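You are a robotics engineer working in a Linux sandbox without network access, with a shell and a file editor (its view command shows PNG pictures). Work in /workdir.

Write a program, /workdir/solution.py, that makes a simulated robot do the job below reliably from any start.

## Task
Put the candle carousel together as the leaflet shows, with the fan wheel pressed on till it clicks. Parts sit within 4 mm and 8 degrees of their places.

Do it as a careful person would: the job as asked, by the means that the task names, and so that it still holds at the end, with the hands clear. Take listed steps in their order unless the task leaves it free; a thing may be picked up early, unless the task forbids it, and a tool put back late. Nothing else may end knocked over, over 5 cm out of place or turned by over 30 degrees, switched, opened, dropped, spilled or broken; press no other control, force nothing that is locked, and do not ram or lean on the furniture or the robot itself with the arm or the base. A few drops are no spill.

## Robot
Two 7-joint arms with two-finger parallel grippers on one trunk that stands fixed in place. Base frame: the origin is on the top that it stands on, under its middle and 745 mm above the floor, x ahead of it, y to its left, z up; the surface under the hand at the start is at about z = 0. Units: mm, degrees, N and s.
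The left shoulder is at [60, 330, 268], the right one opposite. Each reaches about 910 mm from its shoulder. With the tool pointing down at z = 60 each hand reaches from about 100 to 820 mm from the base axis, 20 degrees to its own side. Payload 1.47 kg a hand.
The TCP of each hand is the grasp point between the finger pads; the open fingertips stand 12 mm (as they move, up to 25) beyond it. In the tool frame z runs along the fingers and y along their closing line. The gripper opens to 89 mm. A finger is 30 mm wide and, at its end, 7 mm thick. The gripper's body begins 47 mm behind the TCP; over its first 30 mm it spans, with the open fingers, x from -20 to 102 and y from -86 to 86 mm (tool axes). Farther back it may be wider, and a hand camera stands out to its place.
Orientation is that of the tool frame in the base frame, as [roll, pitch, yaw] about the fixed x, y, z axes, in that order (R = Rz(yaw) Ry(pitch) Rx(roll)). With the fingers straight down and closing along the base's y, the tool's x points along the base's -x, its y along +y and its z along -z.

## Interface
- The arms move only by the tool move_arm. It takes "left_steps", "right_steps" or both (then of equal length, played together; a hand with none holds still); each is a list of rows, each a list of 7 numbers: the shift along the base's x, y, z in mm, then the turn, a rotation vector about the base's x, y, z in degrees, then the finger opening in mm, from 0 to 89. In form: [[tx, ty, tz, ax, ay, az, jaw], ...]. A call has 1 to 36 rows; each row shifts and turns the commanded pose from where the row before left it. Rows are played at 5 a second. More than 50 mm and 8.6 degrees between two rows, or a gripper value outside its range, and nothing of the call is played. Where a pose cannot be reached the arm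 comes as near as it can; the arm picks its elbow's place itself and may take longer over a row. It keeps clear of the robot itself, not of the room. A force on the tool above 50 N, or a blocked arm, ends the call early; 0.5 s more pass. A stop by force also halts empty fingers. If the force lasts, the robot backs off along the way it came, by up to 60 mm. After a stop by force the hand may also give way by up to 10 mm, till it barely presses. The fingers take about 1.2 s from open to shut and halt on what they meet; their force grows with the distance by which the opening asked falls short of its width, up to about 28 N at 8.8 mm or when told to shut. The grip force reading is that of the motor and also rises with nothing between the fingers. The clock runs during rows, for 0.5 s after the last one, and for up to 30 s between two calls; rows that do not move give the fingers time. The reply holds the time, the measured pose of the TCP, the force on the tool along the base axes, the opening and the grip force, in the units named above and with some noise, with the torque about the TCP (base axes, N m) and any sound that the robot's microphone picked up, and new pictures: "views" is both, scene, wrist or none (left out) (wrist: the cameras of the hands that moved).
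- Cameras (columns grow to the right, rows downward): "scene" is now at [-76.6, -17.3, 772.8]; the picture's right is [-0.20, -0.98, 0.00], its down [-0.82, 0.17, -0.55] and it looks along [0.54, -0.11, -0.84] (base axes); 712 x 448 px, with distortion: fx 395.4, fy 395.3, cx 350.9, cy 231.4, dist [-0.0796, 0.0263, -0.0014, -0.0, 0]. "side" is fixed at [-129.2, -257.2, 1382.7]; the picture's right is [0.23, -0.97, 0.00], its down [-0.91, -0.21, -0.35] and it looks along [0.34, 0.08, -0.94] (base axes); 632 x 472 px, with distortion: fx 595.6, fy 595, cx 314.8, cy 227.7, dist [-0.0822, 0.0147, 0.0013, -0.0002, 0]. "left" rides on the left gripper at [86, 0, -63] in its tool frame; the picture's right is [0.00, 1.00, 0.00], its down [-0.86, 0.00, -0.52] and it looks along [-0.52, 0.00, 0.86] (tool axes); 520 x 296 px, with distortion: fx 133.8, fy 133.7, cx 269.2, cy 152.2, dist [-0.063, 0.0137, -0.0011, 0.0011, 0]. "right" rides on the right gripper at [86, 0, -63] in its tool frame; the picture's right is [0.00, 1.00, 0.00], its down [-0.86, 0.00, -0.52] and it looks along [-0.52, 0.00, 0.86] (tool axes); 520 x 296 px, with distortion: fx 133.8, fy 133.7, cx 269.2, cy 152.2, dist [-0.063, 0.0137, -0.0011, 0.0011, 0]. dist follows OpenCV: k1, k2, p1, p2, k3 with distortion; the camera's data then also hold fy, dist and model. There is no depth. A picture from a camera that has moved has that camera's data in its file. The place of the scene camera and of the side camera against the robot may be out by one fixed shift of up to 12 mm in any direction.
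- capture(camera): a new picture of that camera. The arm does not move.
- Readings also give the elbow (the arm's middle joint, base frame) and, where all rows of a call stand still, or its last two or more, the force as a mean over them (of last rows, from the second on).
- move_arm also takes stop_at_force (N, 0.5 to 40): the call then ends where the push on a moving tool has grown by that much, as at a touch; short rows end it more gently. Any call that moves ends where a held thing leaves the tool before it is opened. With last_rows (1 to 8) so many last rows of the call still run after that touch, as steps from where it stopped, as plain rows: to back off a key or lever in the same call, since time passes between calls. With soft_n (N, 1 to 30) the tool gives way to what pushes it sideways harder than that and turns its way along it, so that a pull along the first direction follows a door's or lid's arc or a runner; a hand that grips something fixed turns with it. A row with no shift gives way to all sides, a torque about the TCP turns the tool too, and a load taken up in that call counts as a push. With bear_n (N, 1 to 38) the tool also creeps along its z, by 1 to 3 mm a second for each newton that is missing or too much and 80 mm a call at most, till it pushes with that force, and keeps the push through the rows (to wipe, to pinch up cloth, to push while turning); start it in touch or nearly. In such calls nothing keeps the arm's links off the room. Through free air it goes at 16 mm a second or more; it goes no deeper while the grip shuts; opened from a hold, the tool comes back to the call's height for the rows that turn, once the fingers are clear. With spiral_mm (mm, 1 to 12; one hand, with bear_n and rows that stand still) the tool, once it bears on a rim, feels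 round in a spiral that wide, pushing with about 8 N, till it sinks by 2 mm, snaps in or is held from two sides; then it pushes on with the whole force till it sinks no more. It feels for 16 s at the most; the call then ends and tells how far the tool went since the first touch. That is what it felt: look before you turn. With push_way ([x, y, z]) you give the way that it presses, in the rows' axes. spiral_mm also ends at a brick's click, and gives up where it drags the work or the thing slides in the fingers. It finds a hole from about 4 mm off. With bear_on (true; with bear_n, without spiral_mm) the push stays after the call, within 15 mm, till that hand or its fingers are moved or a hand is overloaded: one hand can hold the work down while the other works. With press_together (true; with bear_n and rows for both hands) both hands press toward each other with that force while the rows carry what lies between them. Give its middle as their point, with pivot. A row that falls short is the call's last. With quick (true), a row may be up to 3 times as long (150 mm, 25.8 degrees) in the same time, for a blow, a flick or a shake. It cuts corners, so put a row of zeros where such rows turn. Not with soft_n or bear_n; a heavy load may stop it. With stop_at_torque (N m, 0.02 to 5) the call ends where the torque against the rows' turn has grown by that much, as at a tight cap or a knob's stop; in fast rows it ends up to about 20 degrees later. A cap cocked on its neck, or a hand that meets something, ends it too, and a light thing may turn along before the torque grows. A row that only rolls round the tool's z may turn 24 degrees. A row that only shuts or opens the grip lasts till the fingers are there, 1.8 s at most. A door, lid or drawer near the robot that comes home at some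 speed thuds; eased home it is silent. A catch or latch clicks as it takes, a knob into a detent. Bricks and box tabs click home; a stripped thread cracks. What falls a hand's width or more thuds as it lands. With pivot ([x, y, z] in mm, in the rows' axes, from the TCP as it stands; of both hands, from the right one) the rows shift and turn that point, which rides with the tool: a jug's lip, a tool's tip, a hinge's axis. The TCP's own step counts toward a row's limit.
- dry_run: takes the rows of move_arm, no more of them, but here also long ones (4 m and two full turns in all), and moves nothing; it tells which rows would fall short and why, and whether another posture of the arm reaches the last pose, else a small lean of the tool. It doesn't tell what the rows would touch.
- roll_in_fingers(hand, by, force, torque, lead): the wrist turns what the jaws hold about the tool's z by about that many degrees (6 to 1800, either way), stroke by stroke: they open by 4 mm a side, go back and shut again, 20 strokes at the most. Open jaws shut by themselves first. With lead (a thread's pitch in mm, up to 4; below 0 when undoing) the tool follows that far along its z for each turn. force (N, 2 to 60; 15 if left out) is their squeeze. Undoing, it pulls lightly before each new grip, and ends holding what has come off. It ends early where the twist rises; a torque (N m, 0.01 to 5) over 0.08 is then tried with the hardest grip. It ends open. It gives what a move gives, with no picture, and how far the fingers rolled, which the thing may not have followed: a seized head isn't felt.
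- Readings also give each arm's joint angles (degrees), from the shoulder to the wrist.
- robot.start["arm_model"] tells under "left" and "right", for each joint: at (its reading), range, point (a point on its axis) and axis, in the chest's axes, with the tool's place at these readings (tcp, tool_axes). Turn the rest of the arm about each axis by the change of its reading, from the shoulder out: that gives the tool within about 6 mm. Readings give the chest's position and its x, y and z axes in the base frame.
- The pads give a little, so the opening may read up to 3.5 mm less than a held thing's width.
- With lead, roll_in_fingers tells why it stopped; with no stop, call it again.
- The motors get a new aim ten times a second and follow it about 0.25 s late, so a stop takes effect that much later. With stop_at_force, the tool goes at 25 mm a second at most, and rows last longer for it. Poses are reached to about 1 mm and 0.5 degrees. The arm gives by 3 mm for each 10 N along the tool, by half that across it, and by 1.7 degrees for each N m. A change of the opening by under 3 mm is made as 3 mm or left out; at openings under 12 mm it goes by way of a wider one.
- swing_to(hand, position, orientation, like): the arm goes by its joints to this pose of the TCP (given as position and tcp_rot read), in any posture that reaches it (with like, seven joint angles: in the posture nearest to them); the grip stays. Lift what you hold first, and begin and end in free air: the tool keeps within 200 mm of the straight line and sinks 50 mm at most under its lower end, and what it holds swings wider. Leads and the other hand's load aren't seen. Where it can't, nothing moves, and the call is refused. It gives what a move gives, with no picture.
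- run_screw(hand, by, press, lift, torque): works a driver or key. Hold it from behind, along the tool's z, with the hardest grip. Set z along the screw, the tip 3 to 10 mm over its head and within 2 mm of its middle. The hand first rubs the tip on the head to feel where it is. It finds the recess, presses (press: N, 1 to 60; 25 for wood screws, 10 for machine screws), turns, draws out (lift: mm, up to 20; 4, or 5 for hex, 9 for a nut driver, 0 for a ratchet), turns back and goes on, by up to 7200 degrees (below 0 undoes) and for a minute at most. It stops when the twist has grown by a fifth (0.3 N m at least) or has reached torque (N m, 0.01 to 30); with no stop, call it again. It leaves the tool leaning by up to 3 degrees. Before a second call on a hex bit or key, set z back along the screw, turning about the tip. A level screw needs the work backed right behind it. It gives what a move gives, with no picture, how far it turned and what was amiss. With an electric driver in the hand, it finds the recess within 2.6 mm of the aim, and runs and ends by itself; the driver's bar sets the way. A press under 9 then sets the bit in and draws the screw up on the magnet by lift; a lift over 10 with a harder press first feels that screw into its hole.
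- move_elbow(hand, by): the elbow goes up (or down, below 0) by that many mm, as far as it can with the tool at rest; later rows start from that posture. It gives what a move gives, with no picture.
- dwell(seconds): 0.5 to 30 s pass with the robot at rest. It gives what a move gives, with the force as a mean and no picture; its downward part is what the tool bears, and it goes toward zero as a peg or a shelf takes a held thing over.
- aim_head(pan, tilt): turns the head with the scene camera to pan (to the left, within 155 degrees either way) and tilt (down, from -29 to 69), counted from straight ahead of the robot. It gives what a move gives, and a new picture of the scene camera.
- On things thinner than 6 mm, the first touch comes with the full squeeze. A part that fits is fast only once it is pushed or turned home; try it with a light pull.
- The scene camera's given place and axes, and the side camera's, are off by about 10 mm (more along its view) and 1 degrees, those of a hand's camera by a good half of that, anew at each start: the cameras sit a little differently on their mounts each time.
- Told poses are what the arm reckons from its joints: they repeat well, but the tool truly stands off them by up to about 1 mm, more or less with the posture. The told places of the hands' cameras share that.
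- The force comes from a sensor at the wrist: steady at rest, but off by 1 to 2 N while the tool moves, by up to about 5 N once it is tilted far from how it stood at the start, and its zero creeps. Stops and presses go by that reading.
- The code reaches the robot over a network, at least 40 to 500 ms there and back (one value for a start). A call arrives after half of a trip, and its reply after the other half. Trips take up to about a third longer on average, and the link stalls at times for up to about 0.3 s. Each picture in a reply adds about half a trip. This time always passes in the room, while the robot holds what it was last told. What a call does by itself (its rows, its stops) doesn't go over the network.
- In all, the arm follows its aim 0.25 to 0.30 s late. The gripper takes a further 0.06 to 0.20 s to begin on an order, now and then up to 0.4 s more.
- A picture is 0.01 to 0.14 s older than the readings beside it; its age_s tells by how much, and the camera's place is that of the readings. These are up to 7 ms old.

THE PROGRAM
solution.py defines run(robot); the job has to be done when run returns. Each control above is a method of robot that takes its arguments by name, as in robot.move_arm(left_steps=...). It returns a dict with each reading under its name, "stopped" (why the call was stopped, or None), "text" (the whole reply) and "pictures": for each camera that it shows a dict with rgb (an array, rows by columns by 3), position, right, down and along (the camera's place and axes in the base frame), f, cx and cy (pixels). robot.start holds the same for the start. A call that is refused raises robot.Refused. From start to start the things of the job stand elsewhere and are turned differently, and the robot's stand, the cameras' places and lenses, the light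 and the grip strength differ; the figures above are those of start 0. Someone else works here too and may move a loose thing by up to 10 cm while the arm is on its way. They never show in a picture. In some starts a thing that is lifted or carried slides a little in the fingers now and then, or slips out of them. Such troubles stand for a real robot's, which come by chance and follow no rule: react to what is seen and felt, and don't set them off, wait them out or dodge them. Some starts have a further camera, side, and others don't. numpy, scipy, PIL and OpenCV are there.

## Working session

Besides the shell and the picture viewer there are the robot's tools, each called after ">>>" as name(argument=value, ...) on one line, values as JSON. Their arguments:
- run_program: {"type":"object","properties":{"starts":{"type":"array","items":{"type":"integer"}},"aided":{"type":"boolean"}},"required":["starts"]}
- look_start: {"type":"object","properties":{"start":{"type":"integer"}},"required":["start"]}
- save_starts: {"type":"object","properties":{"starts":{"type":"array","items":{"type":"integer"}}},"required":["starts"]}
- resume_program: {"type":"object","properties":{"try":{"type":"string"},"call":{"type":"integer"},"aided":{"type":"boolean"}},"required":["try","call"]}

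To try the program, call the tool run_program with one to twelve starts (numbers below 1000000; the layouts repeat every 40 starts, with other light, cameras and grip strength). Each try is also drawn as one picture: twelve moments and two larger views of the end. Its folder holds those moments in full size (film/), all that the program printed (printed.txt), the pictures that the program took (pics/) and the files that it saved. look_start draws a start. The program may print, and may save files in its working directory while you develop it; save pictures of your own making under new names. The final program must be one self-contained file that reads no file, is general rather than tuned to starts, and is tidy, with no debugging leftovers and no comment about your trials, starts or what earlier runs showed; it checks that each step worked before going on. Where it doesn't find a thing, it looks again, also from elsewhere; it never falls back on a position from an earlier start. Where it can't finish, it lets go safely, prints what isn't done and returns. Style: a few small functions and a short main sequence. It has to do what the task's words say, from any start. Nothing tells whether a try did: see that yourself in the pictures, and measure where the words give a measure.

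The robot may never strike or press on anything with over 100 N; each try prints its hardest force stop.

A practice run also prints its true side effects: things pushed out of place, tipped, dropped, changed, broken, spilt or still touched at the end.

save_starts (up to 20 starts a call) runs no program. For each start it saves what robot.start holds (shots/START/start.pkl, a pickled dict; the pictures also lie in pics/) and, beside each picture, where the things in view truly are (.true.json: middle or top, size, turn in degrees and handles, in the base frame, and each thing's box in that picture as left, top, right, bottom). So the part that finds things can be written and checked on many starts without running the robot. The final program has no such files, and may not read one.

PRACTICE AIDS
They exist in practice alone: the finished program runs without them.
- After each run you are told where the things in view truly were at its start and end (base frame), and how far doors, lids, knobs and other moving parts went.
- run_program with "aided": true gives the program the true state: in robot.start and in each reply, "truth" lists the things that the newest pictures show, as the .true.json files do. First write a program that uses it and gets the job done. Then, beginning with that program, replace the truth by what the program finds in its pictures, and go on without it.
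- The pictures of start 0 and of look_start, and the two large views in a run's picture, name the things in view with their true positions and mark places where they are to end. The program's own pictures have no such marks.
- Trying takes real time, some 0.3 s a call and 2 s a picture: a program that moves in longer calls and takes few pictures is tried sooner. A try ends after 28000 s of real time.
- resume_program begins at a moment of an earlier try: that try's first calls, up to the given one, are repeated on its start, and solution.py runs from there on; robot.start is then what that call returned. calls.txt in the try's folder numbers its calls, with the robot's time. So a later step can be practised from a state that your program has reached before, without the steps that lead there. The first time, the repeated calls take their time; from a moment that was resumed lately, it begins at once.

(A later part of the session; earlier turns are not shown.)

View /workdir/v/m2.png

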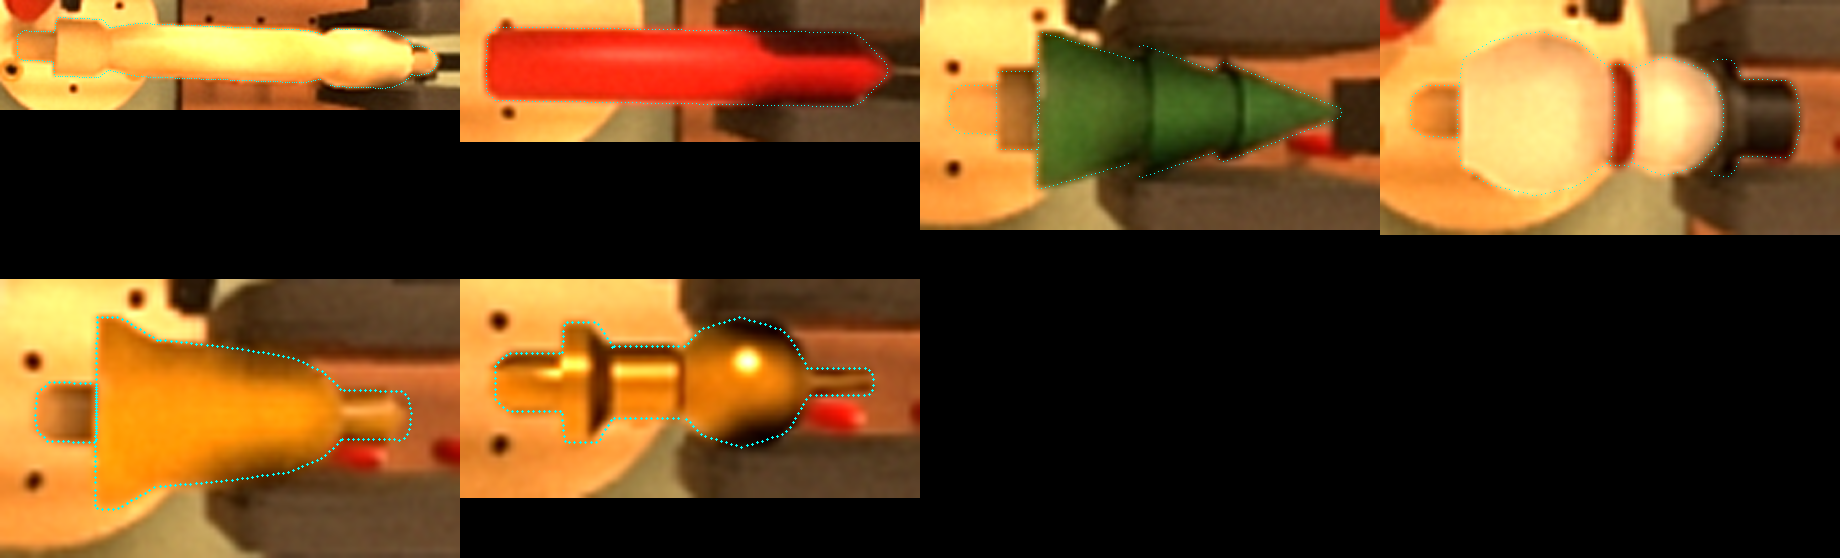

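```bash
cd /workdir; ls; ls src runs; cat src/p0_geometry.py src/p1_shapes.py
```

```text
base0.py
cal0.py
cal0_left.npy
cal0_right.npy
cal1.py
cal1_left.npy
cal1_right.npy
dump.py
dv.py
e1.py
e2.py
e3.py
e4.py
e5.py
geo.py
kin0.py
mont.py
ortho.py
pics
runs
shots
solution.py
src
start0
survey.py
t.py
t2.py
v
runs:
002_start1
004_start0
005_start0
006_start0
007_start0
008_start0
008_start40
009_start1
009_start10
009_start11
009_start15
009_start16
009_start19
009_start28
009_start33
009_start35
009_start5

src:
p0_geometry.py
p1_shapes.py
p2_vision.py
p3_arm.py
x_collect.py
"""Put the candle carousel together.

Every part has a shape model. The hand cameras find it and fit that shape to their
pictures; a grasp is chosen that is free both where the part lies and where it goes.
The part is measured again in the fingers, felt into its hole, and checked by eye.
Units are mm, degrees and N. A pose is a 4 x 4 matrix in the robot's base frame.
"""
import itertools

import cv2
import numpy as np
from scipy import ndimage
from scipy.spatial.transform import Rotation

UP = np.array([0., 0., 1.])


class Trouble(Exception):
    """A step did not work; its part has to be looked for and tried again."""


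# ---------------------------------------------------------------- geometry

def pose(position=(0, 0, 0), rotvec=(0, 0, 0)):
    """One pose, or a stack of them, from positions and rotation vectors in degrees."""
    position, rotvec = np.broadcast_arrays(np.array(position, float), np.array(rotvec, float))
    result = np.zeros(position.shape[:-1] + (4, 4))
    turns = Rotation.from_rotvec(np.radians(rotvec).reshape(-1, 3)).as_matrix()
    result[..., :3, :3] = turns.reshape(position.shape + (3,))
    result[..., :3, 3] = position
    result[..., 3, 3] = 1
    return result


def turn(axis, degrees):
    return pose(rotvec=np.multiply.outer(degrees, np.eye(3)['xyz'.index(axis)]))


def shifted(poses, offset):
    result = np.array(poses, float)
    result[..., :3, 3] += offset
    return result


def nudged(poses, step):
    """Shift poses by step[:3] and turn them about their own origin by step[3:]."""
    result = pose(rotvec=step[..., 3:]) @ poses
    result[..., :3, 3] = poses[..., :3, 3] + step[..., :3]
    return result


def step_between(start, end):
    """The step that nudges start into end."""
    turns = end[..., :3, :3] @ np.swapaxes(start[..., :3, :3], -1, -2)
    rotvec = Rotation.from_matrix(turns.reshape(-1, 3, 3)).as_rotvec(degrees=True)
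    return np.concatenate([end[..., :3, 3] - start[..., :3, 3], rotvec.reshape(turns.shape[:-1])], -1)


def placed(poses, points):
    """Points given in the frame of each pose, in the outer frame."""
    return points @ np.swapaxes(poses[..., :3, :3], -1, -2) + poses[..., None, :3, 3]


def local(poses, points):
    """Points given in the outer frame, in the frame of each pose."""
    return (points - poses[..., None, :3, 3]) @ poses[..., :3, :3]


def length(vectors):
    return np.linalg.norm(vectors, axis=-1)


def unit(vectors):
    return vectors / (length(vectors)[..., None] + 1e-9)


def inverse(poses):
    return np.linalg.inv(poses)


def pointing_down(yaw, tilt=0):
    """Tool orientation: camera toward yaw, fingers tilted toward the camera's side."""
    return turn('z', yaw) @ turn('x', 180) @ turn('y', tilt)


# ---------------------------------------------------------------- shapes
# A shape is a list of convex pieces; a piece is a colour and a stack of rings of points.

def turned(colour, *profile, at=(0, 0, 0)):
    """A round piece from (height, radius) pairs."""
    angles = np.linspace(0, 2 * np.pi, 20 if max(r for _, r in profile) < 24 else 72, endpoint=False)
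    return colour, np.array([np.c_[r * np.cos(angles), r * np.sin(angles), h + 0 * angles] for h, r in profile]) + at


def slab(colour, outline, low, high):
    return colour, np.array([np.c_[outline, np.full(len(outline), z)] for z in (low, high)], float)


def block(colour, x, y, z):
    return slab(colour, [(x[0], y[0]), (x[1], y[0]), (x[1], y[1]), (x[0], y[1])], *z)


def hole(radius, x, y, z):
    return turned('dark', (0, radius), at=(x, y, z))


def posed(where, *pieces):
    return [(colour, placed(where, rings)) for colour, rings in pieces]


def round_about(count, *pieces):
    return [piece for k in range(count) for piece in posed(turn('z', 360 * k / count), *pieces)]


def skin(rings, spacing):
    """Points all over the surface of a piece."""
    ends = rings[[0, -1]].mean(1, keepdims=True) + 0 * rings[:1]
    grid = np.concatenate([ends[:1], rings, ends[1:]])
    grid = np.concatenate([grid, grid[:, :1]], 1)
    for _ in range(2):
        counts = (length(np.diff(grid, axis=0)).max(1) / spacing).astype(int) + 1
        grid = np.concatenate([np.linspace(a, b, n + 1) for a, b, n in zip(grid, grid[1:], counts)]).swapaxes(0, 1)
    points = grid.reshape(-1, 3)
    return points[np.unique(np.round(points / spacing), axis=0, return_index=True)[1]]


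class Shape:
    def __init__(self, pieces, spacing=3.):
        self.pieces = [(colour, rings.reshape(-1, 3)) for colour, rings in pieces]
        self.corners = np.concatenate([points for _, points in self.pieces])
        self.ends = np.cumsum([0] + [len(points) for _, points in self.pieces])
        self.heights = np.array([points[:, 2].mean() for _, points in self.pieces])
        self.colours = np.array([list(COLOURS).index(colour) for colour, _ in pieces])
        skins = [skin(rings, spacing) for _, rings in pieces]
        self.skin = np.concatenate(skins)
        self.skin_colours = np.repeat(self.colours, [len(points) for points in skins])
        self.middle = (self.corners.min(0) + self.corners.max(0)) / 2
        self.radius = length(self.corners - self.middle).max()


# Middle and spread of each colour: greenness, blueness and brightness against the table's.
COLOURS = {
    'dark': ((-.05, -.2, -1.7), (.15, .5, .4)),
    'table': ((0, -.1, -.1), (.02, .15, .35)),
    'white': ((-.09, -.1, .1), (.025, .14, .4)),
    'wood': ((-.085, -.6, .1), (.025, .2, .4)),
    'tray': ((-.22, -.72, -.3), (.035, .22, .4)),
    'red': ((-.72, -1.35, -.1), (.2, .45, .4)),
    'green': ((.38, -.15, -.9), (.13, .22, .4)),
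    'gold': ((.12, -1.45, -.1), (.1, .4, .45)),
}

BASE_TOP, DISC_TOP, CROWN_TOP, HUB_TOP = 18., 36., 130., 170.
POST_RING, CANDLE_RING, FIGURE_RING, VANE_RING = 64., 83., 30., 20.


def vane_pieces():
    blade = slab('wood', [(47, -7.5), (95, -18), (101, -13), (101, 13), (95, 18), (47, 7.5)], -1.25, 1.25)
    return [block('wood', (-3.75, 3.75), (-2.75, 2.75), (0, 10)), block('wood', (-7, 49), (-5, 5), (10, 22)),
            *posed(pose((0, 0, 16), (30, 0, 0)), blade)]


def wheel_pieces():
    rim = slab('red', placed(turn('z', [-5, -5, 5, 5]), np.array([[[55, 0, 0]], [[63, 0, 0]], [[63, 0, 0]], [[55, 0, 0]]]))[:, 0, :2], -5, 0)
    return [turned('red', (-18, 29), (0, 29)), hole(4.25, 0, 0, 0), *round_about(36, rim),
            *round_about(6, block('dark', (VANE_RING - 4.25, VANE_RING + 4.25), (-3.25, 3.25), (0, 0)),
                         *posed(turn('z', 30), block('red', (28, 56), (-2, 2), (-5, 0))))]


SHAPES = {
    'base': Shape([turned('green', (0, 102), (3, 102)), turned('wood', (3, 100), (BASE_TOP, 100)), hole(5, 0, 0, BASE_TOP),
                   *round_about(3, hole(5, POST_RING, 0, BASE_TOP), hole(7.2, -CANDLE_RING, 0, BASE_TOP + 1))], 5.),
    'turntable': Shape([turned('wood', (0, 4.5), (20, 4.5)), turned('red', (20, 48), (32, 48)),
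                        turned('wood', (32, 6), (75, 6)), turned('wood', (75, 4), (159, 4)),
                        *round_about(3, hole(4.5, FIGURE_RING, 0, 32))]),
    'fir': Shape([turned('wood', (0, 2.5), (1.5, 4), (8, 4)), turned('tray', (8, 6.5), (14.5, 6.5)),
                  turned('green', (14.5, 13), (31, 8)), turned('green', (31, 10.8), (44, 6)),
                  turned('green', (44, 8), (62, .8))], 2.),
    'snowman': Shape([turned('wood', (0, 2.5), (1.5, 4), (8, 4)),
                      turned('white', (8, 8.5), (12, 11), (19, 12.5), (25, 11), (30, 7)), turned('red', (30, 7.7), (33, 7.7)),
                      turned('white', (33, 7), (38, 9), (43, 7.5), (46, 4)), turned('dark', (46, 8.8), (47.5, 8.8)),
                      turned('dark', (47.5, 5.8), (56, 5.8))], 2.),
    'bell': Shape([turned('wood', (0, 2.5), (1.5, 4), (8, 4)), turned('gold', (8, 13), (11, 13), (16, 10)),
                   turned('gold', (16, 10), (26, 9), (34, 7.8), (38, 6), (41, 3.3)), turned('gold', (41, 3.3), (49, 3.3))], 2.),
    'post': Shape([turned('wood', (0, 3), (1.5, 4.5), (12, 4.5)), turned('wood', (12, 9), (25, 9), (28, 6.5)),
                   turned('wood', (28, 6.5), (37, 8.2), (88, 8.2), (96, 6.5)), turned('wood', (96, 6.5), (99, 9), (113.5, 9)),
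                   turned('wood', (113.5, 4.5), (125.5, 4.5), (127, 3))]),
    'crown': Shape([turned('green', (-10, 18), (0, 18)), hole(5.25, 0, 0, 0),
                    *round_about(3, block('green', (0, 76), (-11.25, 11.25), (-10, 0)), hole(5.5, POST_RING, 0, 0))]),
    'candle': Shape([turned('red', (0, 5.5), (1.5, 7), (68, 7), (74, 2))]),
    'wheel': Shape(wheel_pieces()),
    'vane': Shape(vane_pieces(), 2.),
    'finial': Shape([turned('gold', (0, 2.3), (1.5, 3.7), (9, 3.7)), turned('gold', (9, 7.8), (13, 7.8), (15, 4.7)),
                     turned('gold', (15, 4.7), (24, 4.7)),
                     turned('gold', (24, 4), (27, 7), (32, 8.5), (37, 7), (40, 3)), turned('gold', (40, 1.8), (49, 1.8))], 2.),
}


def tip_reach(jaw):
    """How far the fingertips stand beyond the TCP at this opening."""
    return np.sqrt(61.7 ** 2 - ((jaw - 14) / 2) ** 2) - 37


def hand_boxes(jaw):
    """The gripper as boxes in the tool frame: the spans along x, y and z of each."""
    tip, gap = tip_reach(jaw), jaw / 2
    finger = [((-15.5, 15.5), (gap, gap + 6.5), (tip - 9, tip)), ((-15.5, 15.5), (gap, gap + 12), (tip - 39, tip - 9)),
              ((-14, 14), (gap, gap + 30), (tip - 50, tip - 39)), ((-14, 14), (0, gap + 48), (tip - 85, tip - 50))]
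    body = [((-30, 30), (-55, 55), (-80, -47)), ((-38, 38), (-55, 55), (-150, -80)), ((-58, -30), (-25, 25), (-117, -70)),
            ((30, 110), (-18, 18), (-110, -58)), ((-45, 45), (-45, 45), (-290, -150))]
    return np.array(finger + [(x, (-y[1], -y[0]), z) for x, y, z in finger] + body)


class Thing:
    def __init__(self, kind, where, shape=None):
        self.kind, self.pose, self.shape = kind, where, shape or SHAPES[kind]

    def middle(self):
        return placed(self.pose, self.shape.middle[None])[0]

    def points(self):
        return placed(self.pose, self.shape.skin)

    def pieces(self):
        return [placed(self.pose, points) for _, points in self.shape.pieces]
```

```bash
cd /workdir; cat src/p2_vision.py src/p3_arm.py src/x_collect.py
```

```text
# ---------------------------------------------------------------- pictures

def colour_features(rgb):
    red, green, blue = np.moveaxis(np.log(np.maximum(rgb, 0) + 6), -1, 0)
    return np.stack([green - red - (blue - red) / 3, blue - red, red], -1)


def colour_shares(rgb, table_colour):
    """How much each pixel looks like each colour. Small dim spots count as dark: they are holes."""
    features = colour_features(rgb) - table_colour
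    likely = np.array([(1 + (((features - middle) / spread) ** 2).sum(-1) / 6) ** -4.5 / np.prod(spread)
                       for middle, spread in np.array(list(COLOURS.values()), np.float32)])
    shares = likely / likely.sum(0)
    light = rgb.sum(-1).clip(0) + 10
    around = cv2.morphologyEx(light, cv2.MORPH_CLOSE, cv2.getStructuringElement(cv2.MORPH_ELLIPSE, (17, 17)))
    shares[0] = np.maximum(shares[0], np.clip(2.4 - 3 * light / around, 0, 1))
    return shares


class Picture:
    """A hand camera's picture, freed of distortion, with each pixel's share of each colour."""

    def __init__(self, data, arm, hands):
        self.arm = arm
        self.told = np.eye(4)
        self.told[:3] = np.c_[data['right'], data['down'], data['along'], data['position']]
        self.focus = np.array([data['f'], data.get('fy', data['f'])])
        self.centre = np.array([data['cx'], data['cy']])
        self.size = data['rgb'].shape[1::-1]
        lens = np.r_[np.c_[np.diag(self.focus), self.centre], [[0, 0, 1]]]
        maps = cv2.initUndistortRectifyMap(lens, np.array(data.get('dist', np.zeros(5))), None, lens, self.size, cv2.CV_32FC1)
        self.rgb = cv2.remap(data['rgb'].astype(np.float32), *maps, cv2.INTER_CUBIC, borderMode=cv2.BORDER_REPLICATE)
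        self.hands = hands
        if arm.table_colour is None:
            arm.table_colour = self.table_colour()
        self.shares = (255 * colour_shares(cv2.GaussianBlur(self.rgb, (0, 0), .5), arm.table_colour)).astype(np.uint8)

    def table_colour(self):
        """The greenest of the large areas before the robot is the table."""
        pixels, _ = self.project(np.mgrid[100:420:4, -300:300:4, 0:1].reshape(3, -1).T)
        x, y = pixels[pick(self.cover(), pixels, 0) > 1e3].round().astype(int).T
        features = colour_features(cv2.blur(self.rgb, (3, 3))[y, x])
        features = features[abs(features[:, 0] - np.percentile(features[:, 0], 80)) < .04]
        return np.percentile(features, [50, 70, 50], axis=0).diagonal().astype(np.float32)

    def camera(self):
        return self.told @ self.arm.mount_error

    def project(self, points):
        """Pixels and depths of points."""
        seen = local(self.camera(), points)
        return seen[..., :2] / np.maximum(seen[..., 2:], 1) * self.focus + self.centre, seen[..., 2]

    def cover(self, things=()):
        """Depth of whatever may hide a thing: the hands and these other things."""
        depths = np.full(self.size[::-1], 1e4, np.float32)
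        views = [self.project(points) for points in self.hands + [p for thing in things for p in thing.pieces()]]
        for pixels, depth in sorted(views, key=lambda view: -view[1].mean()):
            if depth.min() > 5:
                cv2.fillConvexPoly(depths, cv2.convexHull(pixels.round().astype(np.int32)), float(depth.mean()))
        return cv2.erode(depths, np.ones((3, 3)))

    def outline(self, shape, where, cover):
        """Visible points on the shape's colour borders: place, pixel, outward normal and colour."""
        corners = placed(where, shape.corners)
        pixels, depth = self.project(corners)
        low, high = (limit.reduceat(np.c_[pixels, depth], shape.ends[:-1]) for limit in (np.minimum, np.maximum))
        shown = np.flatnonzero((low[:, 2] > 15) & (low[:, :2] < self.size).all(1) & (high[:, :2] > 0).all(1))
        if not len(shown):
            return None
        origin = np.maximum(low[shown, :2].min(0) - 3, 0)
        extent = np.minimum(high[shown, :2].max(0) + 3, self.size) - origin
        canvas = np.full((3 * extent[::-1] + 2).astype(int), -1, np.int8)
        eye = local(where, self.camera()[None, :3, 3])[0, 2]
        sides = []
        for piece in shown[np.argsort(-abs(shape.heights[shown] - eye), kind='stable')]:
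            drawn = (48 * (pixels[shape.ends[piece]:shape.ends[piece + 1]] - origin)).astype(np.int32)
            hull = cv2.convexHull(drawn, returnPoints=False)[:, 0]
            cv2.fillConvexPoly(canvas, drawn[hull], int(shape.colours[piece]), shift=4)
            hull = hull + shape.ends[piece]
            sides.append(np.c_[hull, np.append(hull[1:], hull[0]), 0 * hull + shape.colours[piece]])
        first, second, colours = np.concatenate(sides).T
        spans = pixels[second] - pixels[first]
        reached = np.append(0, np.cumsum(length(spans)))
        along = np.interp(np.arange(0, reached[-1] - .1, max(1., reached[-1] / 1500)), reached, np.arange(len(reached)))
        side, part = along.astype(int), along[:, None] % 1
        points = corners[first[side]] * (1 - part) + corners[second[side]] * part
        normals, colours = unit(spans[side, ::-1] * [1, -1]), colours[side]
        pixels, depth = self.project(points)
        inner, outer = (pick(canvas, 3 * (pixels + way * normals - origin), -2) for way in (-.6, .9))
        keep = (inner == colours) & (outer != colours) & (outer != -2) & (pick(cover, pixels, 0) > depth)
        keep &= ((pixels > 3) & (pixels < np.array(self.size) - 4)).all(1)
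        return (points[keep], pixels[keep], normals[keep], colours[keep]) if keep.sum() > 5 else None

    def edges(self, pixels, normals, colours, reach):
        """How far out along each normal the likeliest edge of that colour lies, and how clear it is."""
        band = 2 + int(reach / 1.5)
        offsets = np.arange(-2 * reach - band - 1, 2 * reach + band + 1.5) / 2
        x, y = np.moveaxis(pixels[:, None] + offsets[:, None] * normals[:, None], -1, 0).astype(np.float32)
        profile = cv2.remap(self.rgb, x, y, cv2.INTER_LINEAR, borderMode=cv2.BORDER_REPLICATE)
        slope = length(np.roll(profile, 1, 1) - np.roll(profile, -1, 1)) / (length(profile).mean(1, keepdims=True) + 40)
        rows = y.clip(0, self.size[1] - 1) + np.float32(colours[:, None] * self.size[1])
        total = cv2.remap(self.shares.reshape(-1, self.size[0]), x, rows, cv2.INTER_LINEAR).cumsum(1) / (255. * band)
        at = np.arange(band + 1, len(offsets) - band - 1)
        inside, outside = total[:, at - 1] - total[:, at - band - 1], total[:, at + band + 1] - total[:, at + 1]
        before, here, after = slope[:, at - 1], slope[:, at], slope[:, at + 1]
        clear = np.tanh(here / .08) * np.sqrt(inside + .01) * (1 - .7 * outside) * (here >= np.maximum(before, after))
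        best = np.arange(len(x)), (clear * here ** .25 / (1 + (offsets[at] / reach) ** 2)).argmax(1)
        fine = (after - before)[best] / np.maximum(2 * here - before - after, 1e-4)[best] / 4
        return offsets[at][best[1]] + fine.clip(-.25, .25), clear[best]


def pick(image, pixels, outside):
    """The image's values at these pixels."""
    x, y = np.moveaxis(np.round(pixels).astype(int), -1, 0)
    inside = (x >= 0) & (y >= 0) & (x < image.shape[1]) & (y < image.shape[0])
    return np.where(inside, image[y * inside, x * inside], outside)


FREE, UPRIGHT = np.array([30, 30, 30, 30, 30, 30.]), np.array([30, 30, .01, .01, .01, 30])


def fit(shape, where, views, reaches=(4, 3, 3, 2, 2, 1.5), slack=FREE, calibrate=False):
    """Fit a shape's outline to the edges in (picture, cover) views. Returns the pose and how well it fits.

    slack tells how far each shift and turn may stray. With calibrate the camera's mount is fitted too.
    """
    start = where = where @ pose(shape.middle)
    score = 0
    for reach in reaches:
        normal = np.diag((reach / np.r_[slack, 6, 6, 6, .7, .7, .7]) ** 2)
        pull = normal @ np.r_[step_between(where, start), step_between(views[0][0].arm.mount_error, np.eye(4))]
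        merits = []
        for picture, cover in views:
            outline = picture.outline(shape, where @ pose(-shape.middle), cover)
            if outline is None:
                continue
            points, pixels, normals, colours = outline
            offset, clear = picture.edges(pixels, normals, colours, reach)
            camera = picture.camera()
            seen = local(camera, points)
            slope = np.c_[normals, -(normals * seen[:, :2]).sum(1) / seen[:, 2]] * picture.focus[0] / seen[:, 2:]
            push = slope @ camera[:3, :3].T
            jacobian = np.c_[push, np.radians(np.cross(points - where[:3, 3], push)),
                             -calibrate * np.c_[slope, np.radians(np.cross(seen, slope))]]
            weight = clear ** 2 / (1 + (offset / (.4 * reach)) ** 2)
            normal += jacobian.T @ (jacobian * weight[:, None])
            pull += jacobian.T @ (weight * offset)
            merits.append(clear * np.exp(-offset ** 2 / 1.5))
        if not merits:
            return start @ pose(-shape.middle), 0.
        step = np.linalg.solve(normal, pull)
        where = nudged(where, step[:6])
        if calibrate:
            picture.arm.mount_error = picture.arm.mount_error @ pose(step[6:9], step[9:])
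        score = np.concatenate(merits).sum() / (sum(map(len, merits)) + 10)
    return where @ pose(-shape.middle), score


# ---------------------------------------------------------------- arms

class Arm:
    """One arm: its readings, its kinematics and its plain moves."""

    def __init__(self, robot, side):
        self.robot, self.side = robot, side
        self.sign = 1 if side == 'left' else -1
        model = robot.start['arm_model'][side]
        chest = np.eye(4)
        chest[:3] = np.c_[np.transpose(robot.start['chest axes']), robot.start['chest position']]
        self.zero = np.array(model['at'], float)
        self.limits = np.array(model['range'], float).T
        self.pivots = placed(chest, np.array(model['point'], float))
        self.axes = unit(np.array(model['axis'], float) @ chest[:3, :3].T)
        self.flange = np.eye(4)
        self.flange[:3] = np.c_[np.transpose(model['tool_axes']), model['tcp']]
        self.flange = chest @ self.flange
        self.mount_error = np.eye(4)
        self.held = self.hold = None
        self.jaw = 89.
        self.read(robot.start)

    def read(self, reply):
        self.tool = pose(reply[self.side + '_position'])
        self.tool[:3, :3] = Rotation.from_euler('xyz', reply[self.side + '_tcp_rot'], degrees=True).as_matrix()
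        self.force = np.array(reply[self.side + '_wrist_force'], float)
        self.width = reply[self.side + '_gripper_width']
        self.joints = np.array(reply[self.side + '_joint angles'], float)
        if self.held:
            self.held.pose = self.tool @ self.hold
        return reply

    def chain(self, joints):
        """Tool poses, joint places and joint axes for a stack of joint angles."""
        frame, places, axes = np.tile(np.eye(4), (len(joints), 1, 1)), [], []
        for pivot, axis, angle in zip(self.pivots, self.axes, (joints - self.zero).T):
            places.append(placed(frame, pivot[None])[:, 0])
            axes.append(frame[:, :3, :3] @ axis)
            joint = pose(rotvec=np.outer(angle, axis))
            frame = frame @ shifted(joint, pivot - joint[:, :3, :3] @ pivot)
        return frame @ self.flange, np.stack(places, 1), np.stack(axes, 1)

    def follow(self, goals, joints, rounds=25):
        """Joint angles for the goals, from these on, and how strained each posture is."""
        weights = np.array([1, 1, 1, 5, 5, 5])
        for _ in range(rounds):
            tools, places, axes = self.chain(joints)
            error = step_between(tools, goals) * weights
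            levers = np.radians(np.cross(axes, tools[:, None, :3, 3] - places))
            jacobian = np.concatenate([levers, axes], 2) * weights
            easy = np.clip(joints, self.limits[0] + 25, self.limits[1] - 25) * [1, 1, 0, 1, 1, 1, 1]
            pull = jacobian @ error[..., None] + .1 * (easy - joints)[..., None]
            change = np.linalg.solve(jacobian @ np.swapaxes(jacobian, 1, 2) + .2 * np.eye(7), pull)[..., 0]
            change *= 25 / np.maximum(25, abs(change).max(1, keepdims=True))
            joints = np.clip(joints + change, self.limits[0] + 6, self.limits[1] - 6)
        strain = (length((joints - easy) * [1, 1, .4, 1, 1, 1, 1]) + np.maximum(0, 20 - abs(joints[:, 5]))
                  + np.maximum(0, abs(joints[:, 4]) - 80) / 4)
        return joints, np.where(length(error) < 4, strain, np.inf)

    def reach(self, goals):
        """The least strained elbow-up posture for each goal, and its strain."""
        wrists = goals[:, :3, 3] - 150 * goals[:, :3, 2] - self.pivots[0]
        bearing = np.degrees(np.arctan2(wrists[:, 1], wrists[:, 0]))
        twist = (np.degrees(np.arctan2(goals[:, 0, 1], -goals[:, 1, 1])) - bearing + 180) % 360 - 180
        seeds = np.array([[0, -10, 0, 120, roll, bend, 0] for roll, bend in ((0, 60), (60, 50), (-60, 50), (0, -30))])
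        seeds = seeds[:, None] + self.sign * (np.outer(-bearing, np.eye(7)[0]) + np.outer(.9 * twist, np.eye(7)[6]))
        joints, strain = self.follow(np.tile(goals, (4, 1, 1)), seeds.reshape(-1, 7))
        best = strain.reshape(4, -1).argmin(0) * len(goals) + np.arange(len(goals))
        return joints[best], strain[best]

    def play(self, steps, **options):
        rows = [[*map(float, step), float(self.jaw)] for step in steps]
        return self.read(self.robot.move_arm(**{self.side + '_steps': rows}, **options))

    def glide(self, *goals, pace=40, **options):
        """Move along straight lines through the goals."""
        steps = []
        for start, end in zip((self.tool,) + goals, goals):
            step = step_between(start, end)
            count = int(max(length(step[:3]) / pace, length(step[3:]) / 8)) + 1
            steps += [step / count] * count
        for first in range(0, len(steps), 36):
            reply = self.play(steps[first:first + 36], **options)
            if reply['stopped']:
                break
        return reply

    def swing(self, goal, joints):
        angles = Rotation.from_matrix(goal[:3, :3] @ turn('x', .02)[:3, :3]).as_euler('xyz', degrees=True)
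        return self.read(self.robot.swing_to(hand=self.side, position=goal[:3, 3].tolist(),
                                             orientation=angles.tolist(), like=joints.tolist()))

    def rest(self, rows=2, **options):
        return self.play(np.zeros((rows, 6)), **options)


import pickle
def run(robot):
    LOG=[]
    arms=[Arm(robot,s) for s in('left','right')]
    tr={t['name']:t for t in robot.start['truth']}
    b=[t for t in robot.start['truth'] if 'base' in t['name']]
    B=np.array(b[0]['centre'],float) if b else np.array([340.,-50,0]); y0=B[1]+55
    def go(a,p,yaw,tilt=0):
        g=pose(p)@pointing_down(yaw,tilt); q,s=a.reach(g[None]); r=a.swing(g,q[0])
        if r['stopped'] or abs(a.joints-q[0]).max()>8: print(a.side,p,yaw,q[0].round(),s,a.joints,r['stopped'])
    def shot(a,tag):
        r=a.rest(views='wrist'); LOG.append(dict(tag=tag,side=a.side,pic=r['pictures'][a.side],tool=a.tool,width=a.width,truth=r.get('truth')))
    def park(a): go(a,[280,a.sign*400,400],0)
    for a in arms: a.glide(shifted(a.tool,[-60,0,360-a.tool[2,3]]))
    for a in arms: park(a)
    LOG.append(dict(tag='scene',pic=robot.capture(camera='scene')['pictures']['scene']))
    try:
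      for a in arms:
        s=a.sign
        for x,y in ((260,-20),(440,-20),(440,190),(260,190),(260,390),(440,390)):
            go(a,[x,y0+s*(y+86),250],-90*s); shot(a,'survey')
        for yaw in (-100*s,-40*s,50*s):
            go(a,[B[0],B[1],260],yaw)
            a.glide(shifted(a.tool,[0,0,-160])); shot(a,'cal'); a.glide(shifted(a.tool,[0,0,160]))
        go(a,[B[0]-40,B[1]+s*60,260],-50*s,25); a.glide(shifted(a.tool,[0,0,-130])); shot(a,'cal'); a.glide(shifted(a.tool,[0,0,160]))
        park(a)
    finally: pickle.dump(LOG,open('log.pkl','wb'))
```

```bash
cd /workdir; cat dv.py
```

```text
# dev helpers for offline vision work
import pickle,time,sys,json
exec(''.join(open('src/'+f).read() for f in ('p0_geometry.py','p1_shapes.py','p2_vision.py')).replace('        return (points[keep]','        self._dbg=first[side][keep],second[side][keep],part[keep]\n        return (points[keep]'))
np.set_printoptions(suppress=True,precision=2,linewidth=170)
class FA:
    def __init__(s,side): s.side=side; s.mount_error=np.eye(4); s.table_colour=None
def hp(tool,w): return [placed(tool,np.array(list(itertools.product(*b)))) for b in hand_boxes(w)]
def tool_of(st,side):
    T=pose(st[side+'_position']); T[:3,:3]=Rotation.from_euler('xyz',st[side+'_tcp_rot'],degrees=True).as_matrix(); return T
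def load(path,arms=None):
    arms=arms or {s:FA(s) for s in('left','right')}; out=[]
    for e in pickle.load(open(path,'rb')):
        side=e.get('side',e.get('cam'))
        if side not in arms: continue
        if 'state' in e: hands=[b for s in arms for b in hp(tool_of(e['state'],s),e['state'][s+'_gripper_width'])]
        else: hands=hp(e['tool'],e['width'])
        p=Picture(e['pic'],arms[side],hands); p.tag=e['tag']; p.e=e; out.append(p)
    return arms,out
def draw(p,things,sc=4,pad=10,gain=1.3,size=None,box=None,lines=True):
    px=np.concatenate([p.project(placed(t.pose,t.shape.corners))[0] for t in things]) if box is None else np.array(box)
    lo=np.maximum(px.min(0)-pad,0).astype(int); hi=np.minimum(px.max(0)+pad,p.size).astype(int)
    if (hi-lo).min()<5: return np.zeros((10,10,3),np.uint8)
    if size: sc=size/(hi-lo).max()
    im=np.clip(p.rgb[lo[1]:hi[1],lo[0]:hi[0],::-1]*gain,0,255).astype(np.uint8); im=cv2.resize(im,None,fx=sc,fy=sc,interpolation=cv2.INTER_CUBIC)
    for t in things if lines else ():
        o=p.outline(t.shape,t.pose,p.cover())
        if o is None: continue
        for uv in o[1]: cv2.circle(im,tuple(((uv-lo+.5)*sc-.5).round().astype(int).tolist()),0 if sc<5 else 1,(255,255,0),-1)
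    return im[::-1,::-1].copy()
def tile(ims,cols,out='v/m.png'):
    h=max(i.shape[0] for i in ims);w=max(i.shape[1] for i in ims)
    rows=-(-len(ims)//cols);M=np.zeros((rows*h,cols*w,3),np.uint8)
    for k,i in enumerate(ims): M[k//cols*h:k//cols*h+i.shape[0],k%cols*w:k%cols*w+i.shape[1]]=i
    cv2.imwrite(out,M)
def V(ps,others=()): return [(p,p.cover(others)) for p in ps]
def s6(T): return step_between(np.eye(4),T)
def ypr(T): return np.r_[T[:3,3],Rotation.from_matrix(T[:3,:3]).as_euler('xyz',degrees=True)]
PAL=np.array([[0,0,0],[120,120,120],[255,255,255],[80,170,240],[40,60,130],[0,0,255],[0,200,0],[0,255,255]],float)
def cmap(p): return (np.einsum('kyx,kc->yxc',p.shares/255.,PAL)*(1-.7*p.shares[0]/255.)[...,None]).astype(np.uint8)
STARTS=(1,5,10,11,15,16,19,28,33,35)
KIND={'carousel base':'base','red turntable':'turntable','wooden fir':'fir','wooden snowman':'snowman','wooden bell':'bell','turned post':'post','red candle':'candle','green crown piece':'crown','fan vane':'vane'}
def truth(P):
    T={}
    for p in P:
        for t in p.e['truth']: T[(t['name'],*t['centre'])]=t
    return list(T.values())
def calibrated(s):
    arms,P=load(f'runs/009_start{s}/log.pkl')
    tr=[t for t in truth(P) if 'base' in t['name']][0]; out={}
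    for side in arms:
        ps=[p for p in P if p.arm.side==side]
        T=pose([*tr['centre'][:2],0],[0,0,tr['yaw']+90])
        T,sc=fit(SHAPES['base'],T,V(ps),(16,12,8,6),np.array([10,10,.01,.01,.01,.01]),True)
        T,sc=fit(SHAPES['base'],T,V(ps),(4,3,3,2,2,1.5,1.5,1.5),UPRIGHT,True)
        out[side]=T,sc,ypr(T)-[*tr['centre'][:2],0,0,0,tr['yaw']+90]
    return arms,P,out
def tune(make,par,poses,views,slack=FREE,rounds=(3,2,2,1.5,1.5,1.5),fixed=()):
    """joint fit of shape parameters; poses: list, views: list of lists"""
    par=dict(par); keys=[k for k in par if k not in fixed]; mk=lambda p:Shape(make(**p),50.)
    for reach in rounds:
      for it in range(3):
        sh=mk(par); D=[(mk({**par,k:par[k]+.1}).corners-sh.corners)/.1 for k in keys]; n=len(keys)
        H=np.eye(n+6*len(poses))*.3; g=np.zeros(len(H)); sc=[]
        for j,(T,vs) in enumerate(zip(poses,views)):
            ix=np.r_[np.arange(n),n+6*j+np.arange(6)]; H[ix[n:],ix[n:]]+=slack**-2.
            for p,cov in vs:
                o=p.outline(sh,T,cov)
                if o is None: continue
                pts,px,nr,col=o; off,cl=p.edges(px,nr,col,reach); cam=p.camera(); seen=local(cam,pts)
                push=(np.c_[nr,-(nr*seen[:,:2]).sum(1)/seen[:,2]]*p.focus[0]/seen[:,2:])@cam[:3,:3].T
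                f,s2,part=p._dbg
                J=np.c_[np.stack([(((d[f]*(1-part)+d[s2]*part)@T[:3,:3].T)*push).sum(1) for d in D],1),push,np.radians(np.cross(pts-T[:3,3],push))]
                w=cl**2/(1+(off/(.4*reach))**2); H[np.ix_(ix,ix)]+=J.T@(J*w[:,None]); g[ix]+=J.T@(w*off); sc.append(cl*np.exp(-off**2/1.5))
        x=np.linalg.solve(H,g)
        for k,v in zip(keys,x): par[k]+=v
        poses=[nudged(T,x[n+6*j:n+6*j+6]) for j,T in enumerate(poses)]
    sd=np.sqrt(np.diag(np.linalg.inv(H)))
    print('score %.2f'%np.concatenate(sc).mean(),' '.join('%s=%.2f(%.1f)'%(k,par[k],e) for k,e in zip(keys,sd))); [print('  ',ypr(T)) for T in poses[:4]]
    return mk(par),poses
def load_json(run,arms,ids):
    import glob; out=[]
    for i in ids:
        f=glob.glob(f'{run}/pics/%03d_*t.png'%i)[0]; d=json.load(open(f[:-4]+'.json')); d={k:(np.array(v) if isinstance(v,list) else v) for k,v in d.items()}
        d['rgb']=cv2.imread(f)[:,:,::-1].copy(); a=arms[f.split('_')[-1][:-4]]
        cam=np.eye(4); cam[:3]=np.c_[d['right'],d['down'],d['along'],d['position']]
        M=np.eye(4); M[:3]=np.c_[[0,1,0],[-.855,0,-.518],[-.518,0,.855],[86,0,-63]]
        out.append(Picture(d,a,hp(cam@inverse(M),89)))
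    return out
def start0():
    arms,P=load('runs/006_start0/log.pkl'); out={}
    for side in arms:
        ps=[p for p in P if p.arm.side==side and p.tag=='cal']; T=pose([324,-53,0],[0,0,2])
        T,sc=fit(SHAPES['base'],T,V(ps),(16,12,8,6),np.array([10,10,.01,.01,.01,.01]),True)
        T,sc=fit(SHAPES['base'],T,V(ps),(4,3,3,2,2,1.5,1.5,1.5),UPRIGHT,True); out[side]=T
        print(side,sc,ypr(T),s6(arms[side].mount_error))
    return arms,P,out
def orth(p,O,ex,ey,xr,yr,s=3,grid=20,gain=1.6):
    xs=np.arange(xr[0],xr[1],1/s); ys=np.arange(yr[1],yr[0],-1/s); X,Y=np.meshgrid(xs,ys)
    uv=p.project(np.array(O)+X[...,None]*np.array(ex,float)+Y[...,None]*np.array(ey,float))[0].astype(np.float32)
    im=cv2.remap(p.rgb[...,::-1].copy(),uv[...,0],uv[...,1],cv2.INTER_CUBIC); im=np.clip(255*(im.clip(0)/255.*gain)**.8,0,255).astype(np.uint8); o=im.copy()
    gx=range(-(-xr[0]//grid)*grid,xr[1],grid); gy=range(-(-yr[0]//grid)*grid,yr[1],grid)
    for x in gx: cv2.line(o,(int((x-xr[0])*s),0),(int((x-xr[0])*s),9999),(255,255,0))
    for y in gy: cv2.line(o,(0,int((yr[1]-y)*s)),(9999,int((yr[1]-y)*s)),(255,255,0))
    im=cv2.addWeighted(im,.75,o,.25,0)
    for x in gx: cv2.putText(im,str(x),(int((x-xr[0])*s)+1,12),0,.35,(255,255,255))
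    for y in gy: cv2.putText(im,str(y),(0,int((yr[1]-y)*s)-1),0,.35,(255,255,255))
    return im
```

View /workdir/start0/pics/000_scene.png

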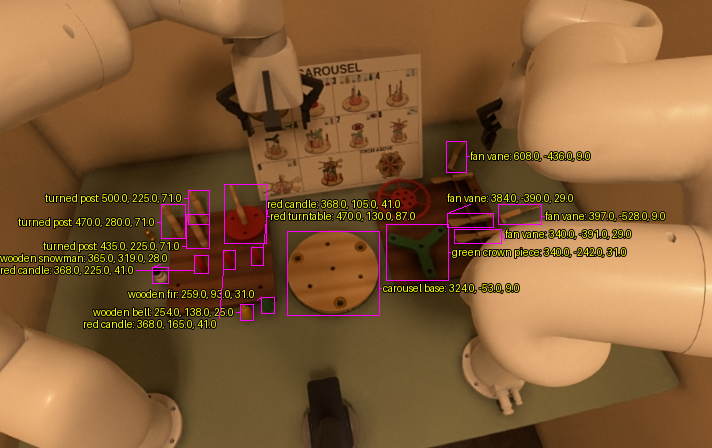

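```bash
cd /workdir; ls v | head -100; ls shots | head -50; cat e5.py | head -80
```

```text
col.pkl
l000_tt_r.png
l001_tt_r.png
l002_tt_r.png
l003_tt_r.png
l004_tt_r.png
l005_tt_r.png
l006_tt_r.png
l007_wh_r.png
l008_v1_l.png
l009_v1_r.png
l010_v3_l.png
l011_v3_r.png
l012_v4_l.png
l013_v4_r.png
m.png
m2.png
0
1
10
11
12
13
14
15
16
17
18
19
2
20
21
22
23
24
25
26
27
28
29
3
30
31
32
33
34
35
36
37
38
39
4
5
6
7
8
9
def pick(A,p,R,open_,close,safe=260):
    p=np.array(p,float); swing(A,[*(p-60*R[:,2])[:2],safe],R); A.go(p-60*R[:,2],jaw=open_); servo(A,p,R); A.grip(close); A.go([*p[:2],safe])
def push(A,p,f,n=1,**kw):
    A.go(p,stop_at_force=f,**kw); A.r.dwell(seconds=.5); print('push',A.p,'want',np.round(p,1),A.F)
def steps(A,n,d):
    for k in range(n):
        A.rows([[0,0,-d,0,0,0,float(A.jaw)]]+[[0,0,0,0,0,0,float(A.jaw)]]*2); print('   ',A.p,A.F,A.rep[A.side+'_moment'])
        if A.F[2]>10: break
def main(robot):
    L,R=Arm(robot,'left'),Arm(robot,'right')
    L.kin,R.kin=Kin(robot.start,'left'),Kin(robot.start,'right')
    swing(R,[350,-350,330],ori(180))
    B=np.array([323.8,-54.8,0])
    pick(L,[470,129,140],ori(90),30,0)
    swing(L,B+[0,0,200],ori(90))
    swing(R,[324,-190,130],ori(90,35)); R.view('tt',B+[0,0,90],190,ori(90,40)); 
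    servo(L,B+[0,0,155],ori(90)); R.view('tt',B+[0,0,35],170,ori(90,35))
    steps(L,14,1.5); L.grip(30); L.go(B+[0,0,260]); swing(L,[330,330,300],ori(90))
    for yaw,pitch,d,z in [(90,35,150,50),(90,45,200,110)]: R.view('tt',B+[0,0,z],d,ori(yaw,pitch))
    for yaw in (90,180,250):
        Rv=ori(yaw,0); t=B+[0,0,30]; p=t-235*Rv@ALONG-Rv@CAM; swing(R,[*p[:2],260],Rv); R.view('tt',t,235,Rv)
    swing(R,[400,-330,260],ori(90,30)); R.view('wh',[464,-248,40],135,ori(90,25))
    R.go([400,-390,200]); swing(R,[384,-405,200],ori(90))
    pick(R,[384,-419,57],ori(90),20,0)
    for nm,Rh in (('v1',ori(90)),('v2',ori(0)@rz(0)),('v3',ori(180)),('v4',ori(270))):
        if nm=='v2': continue
        swing(R,[380,-130,330],Rh)
        if nm=='v1': swing(L,[380,80,330],ori(270,45))
        L.view(nm,[380,-130,300],190,ori(270,59)); R.shot(nm,R.cp,R.cR)
```

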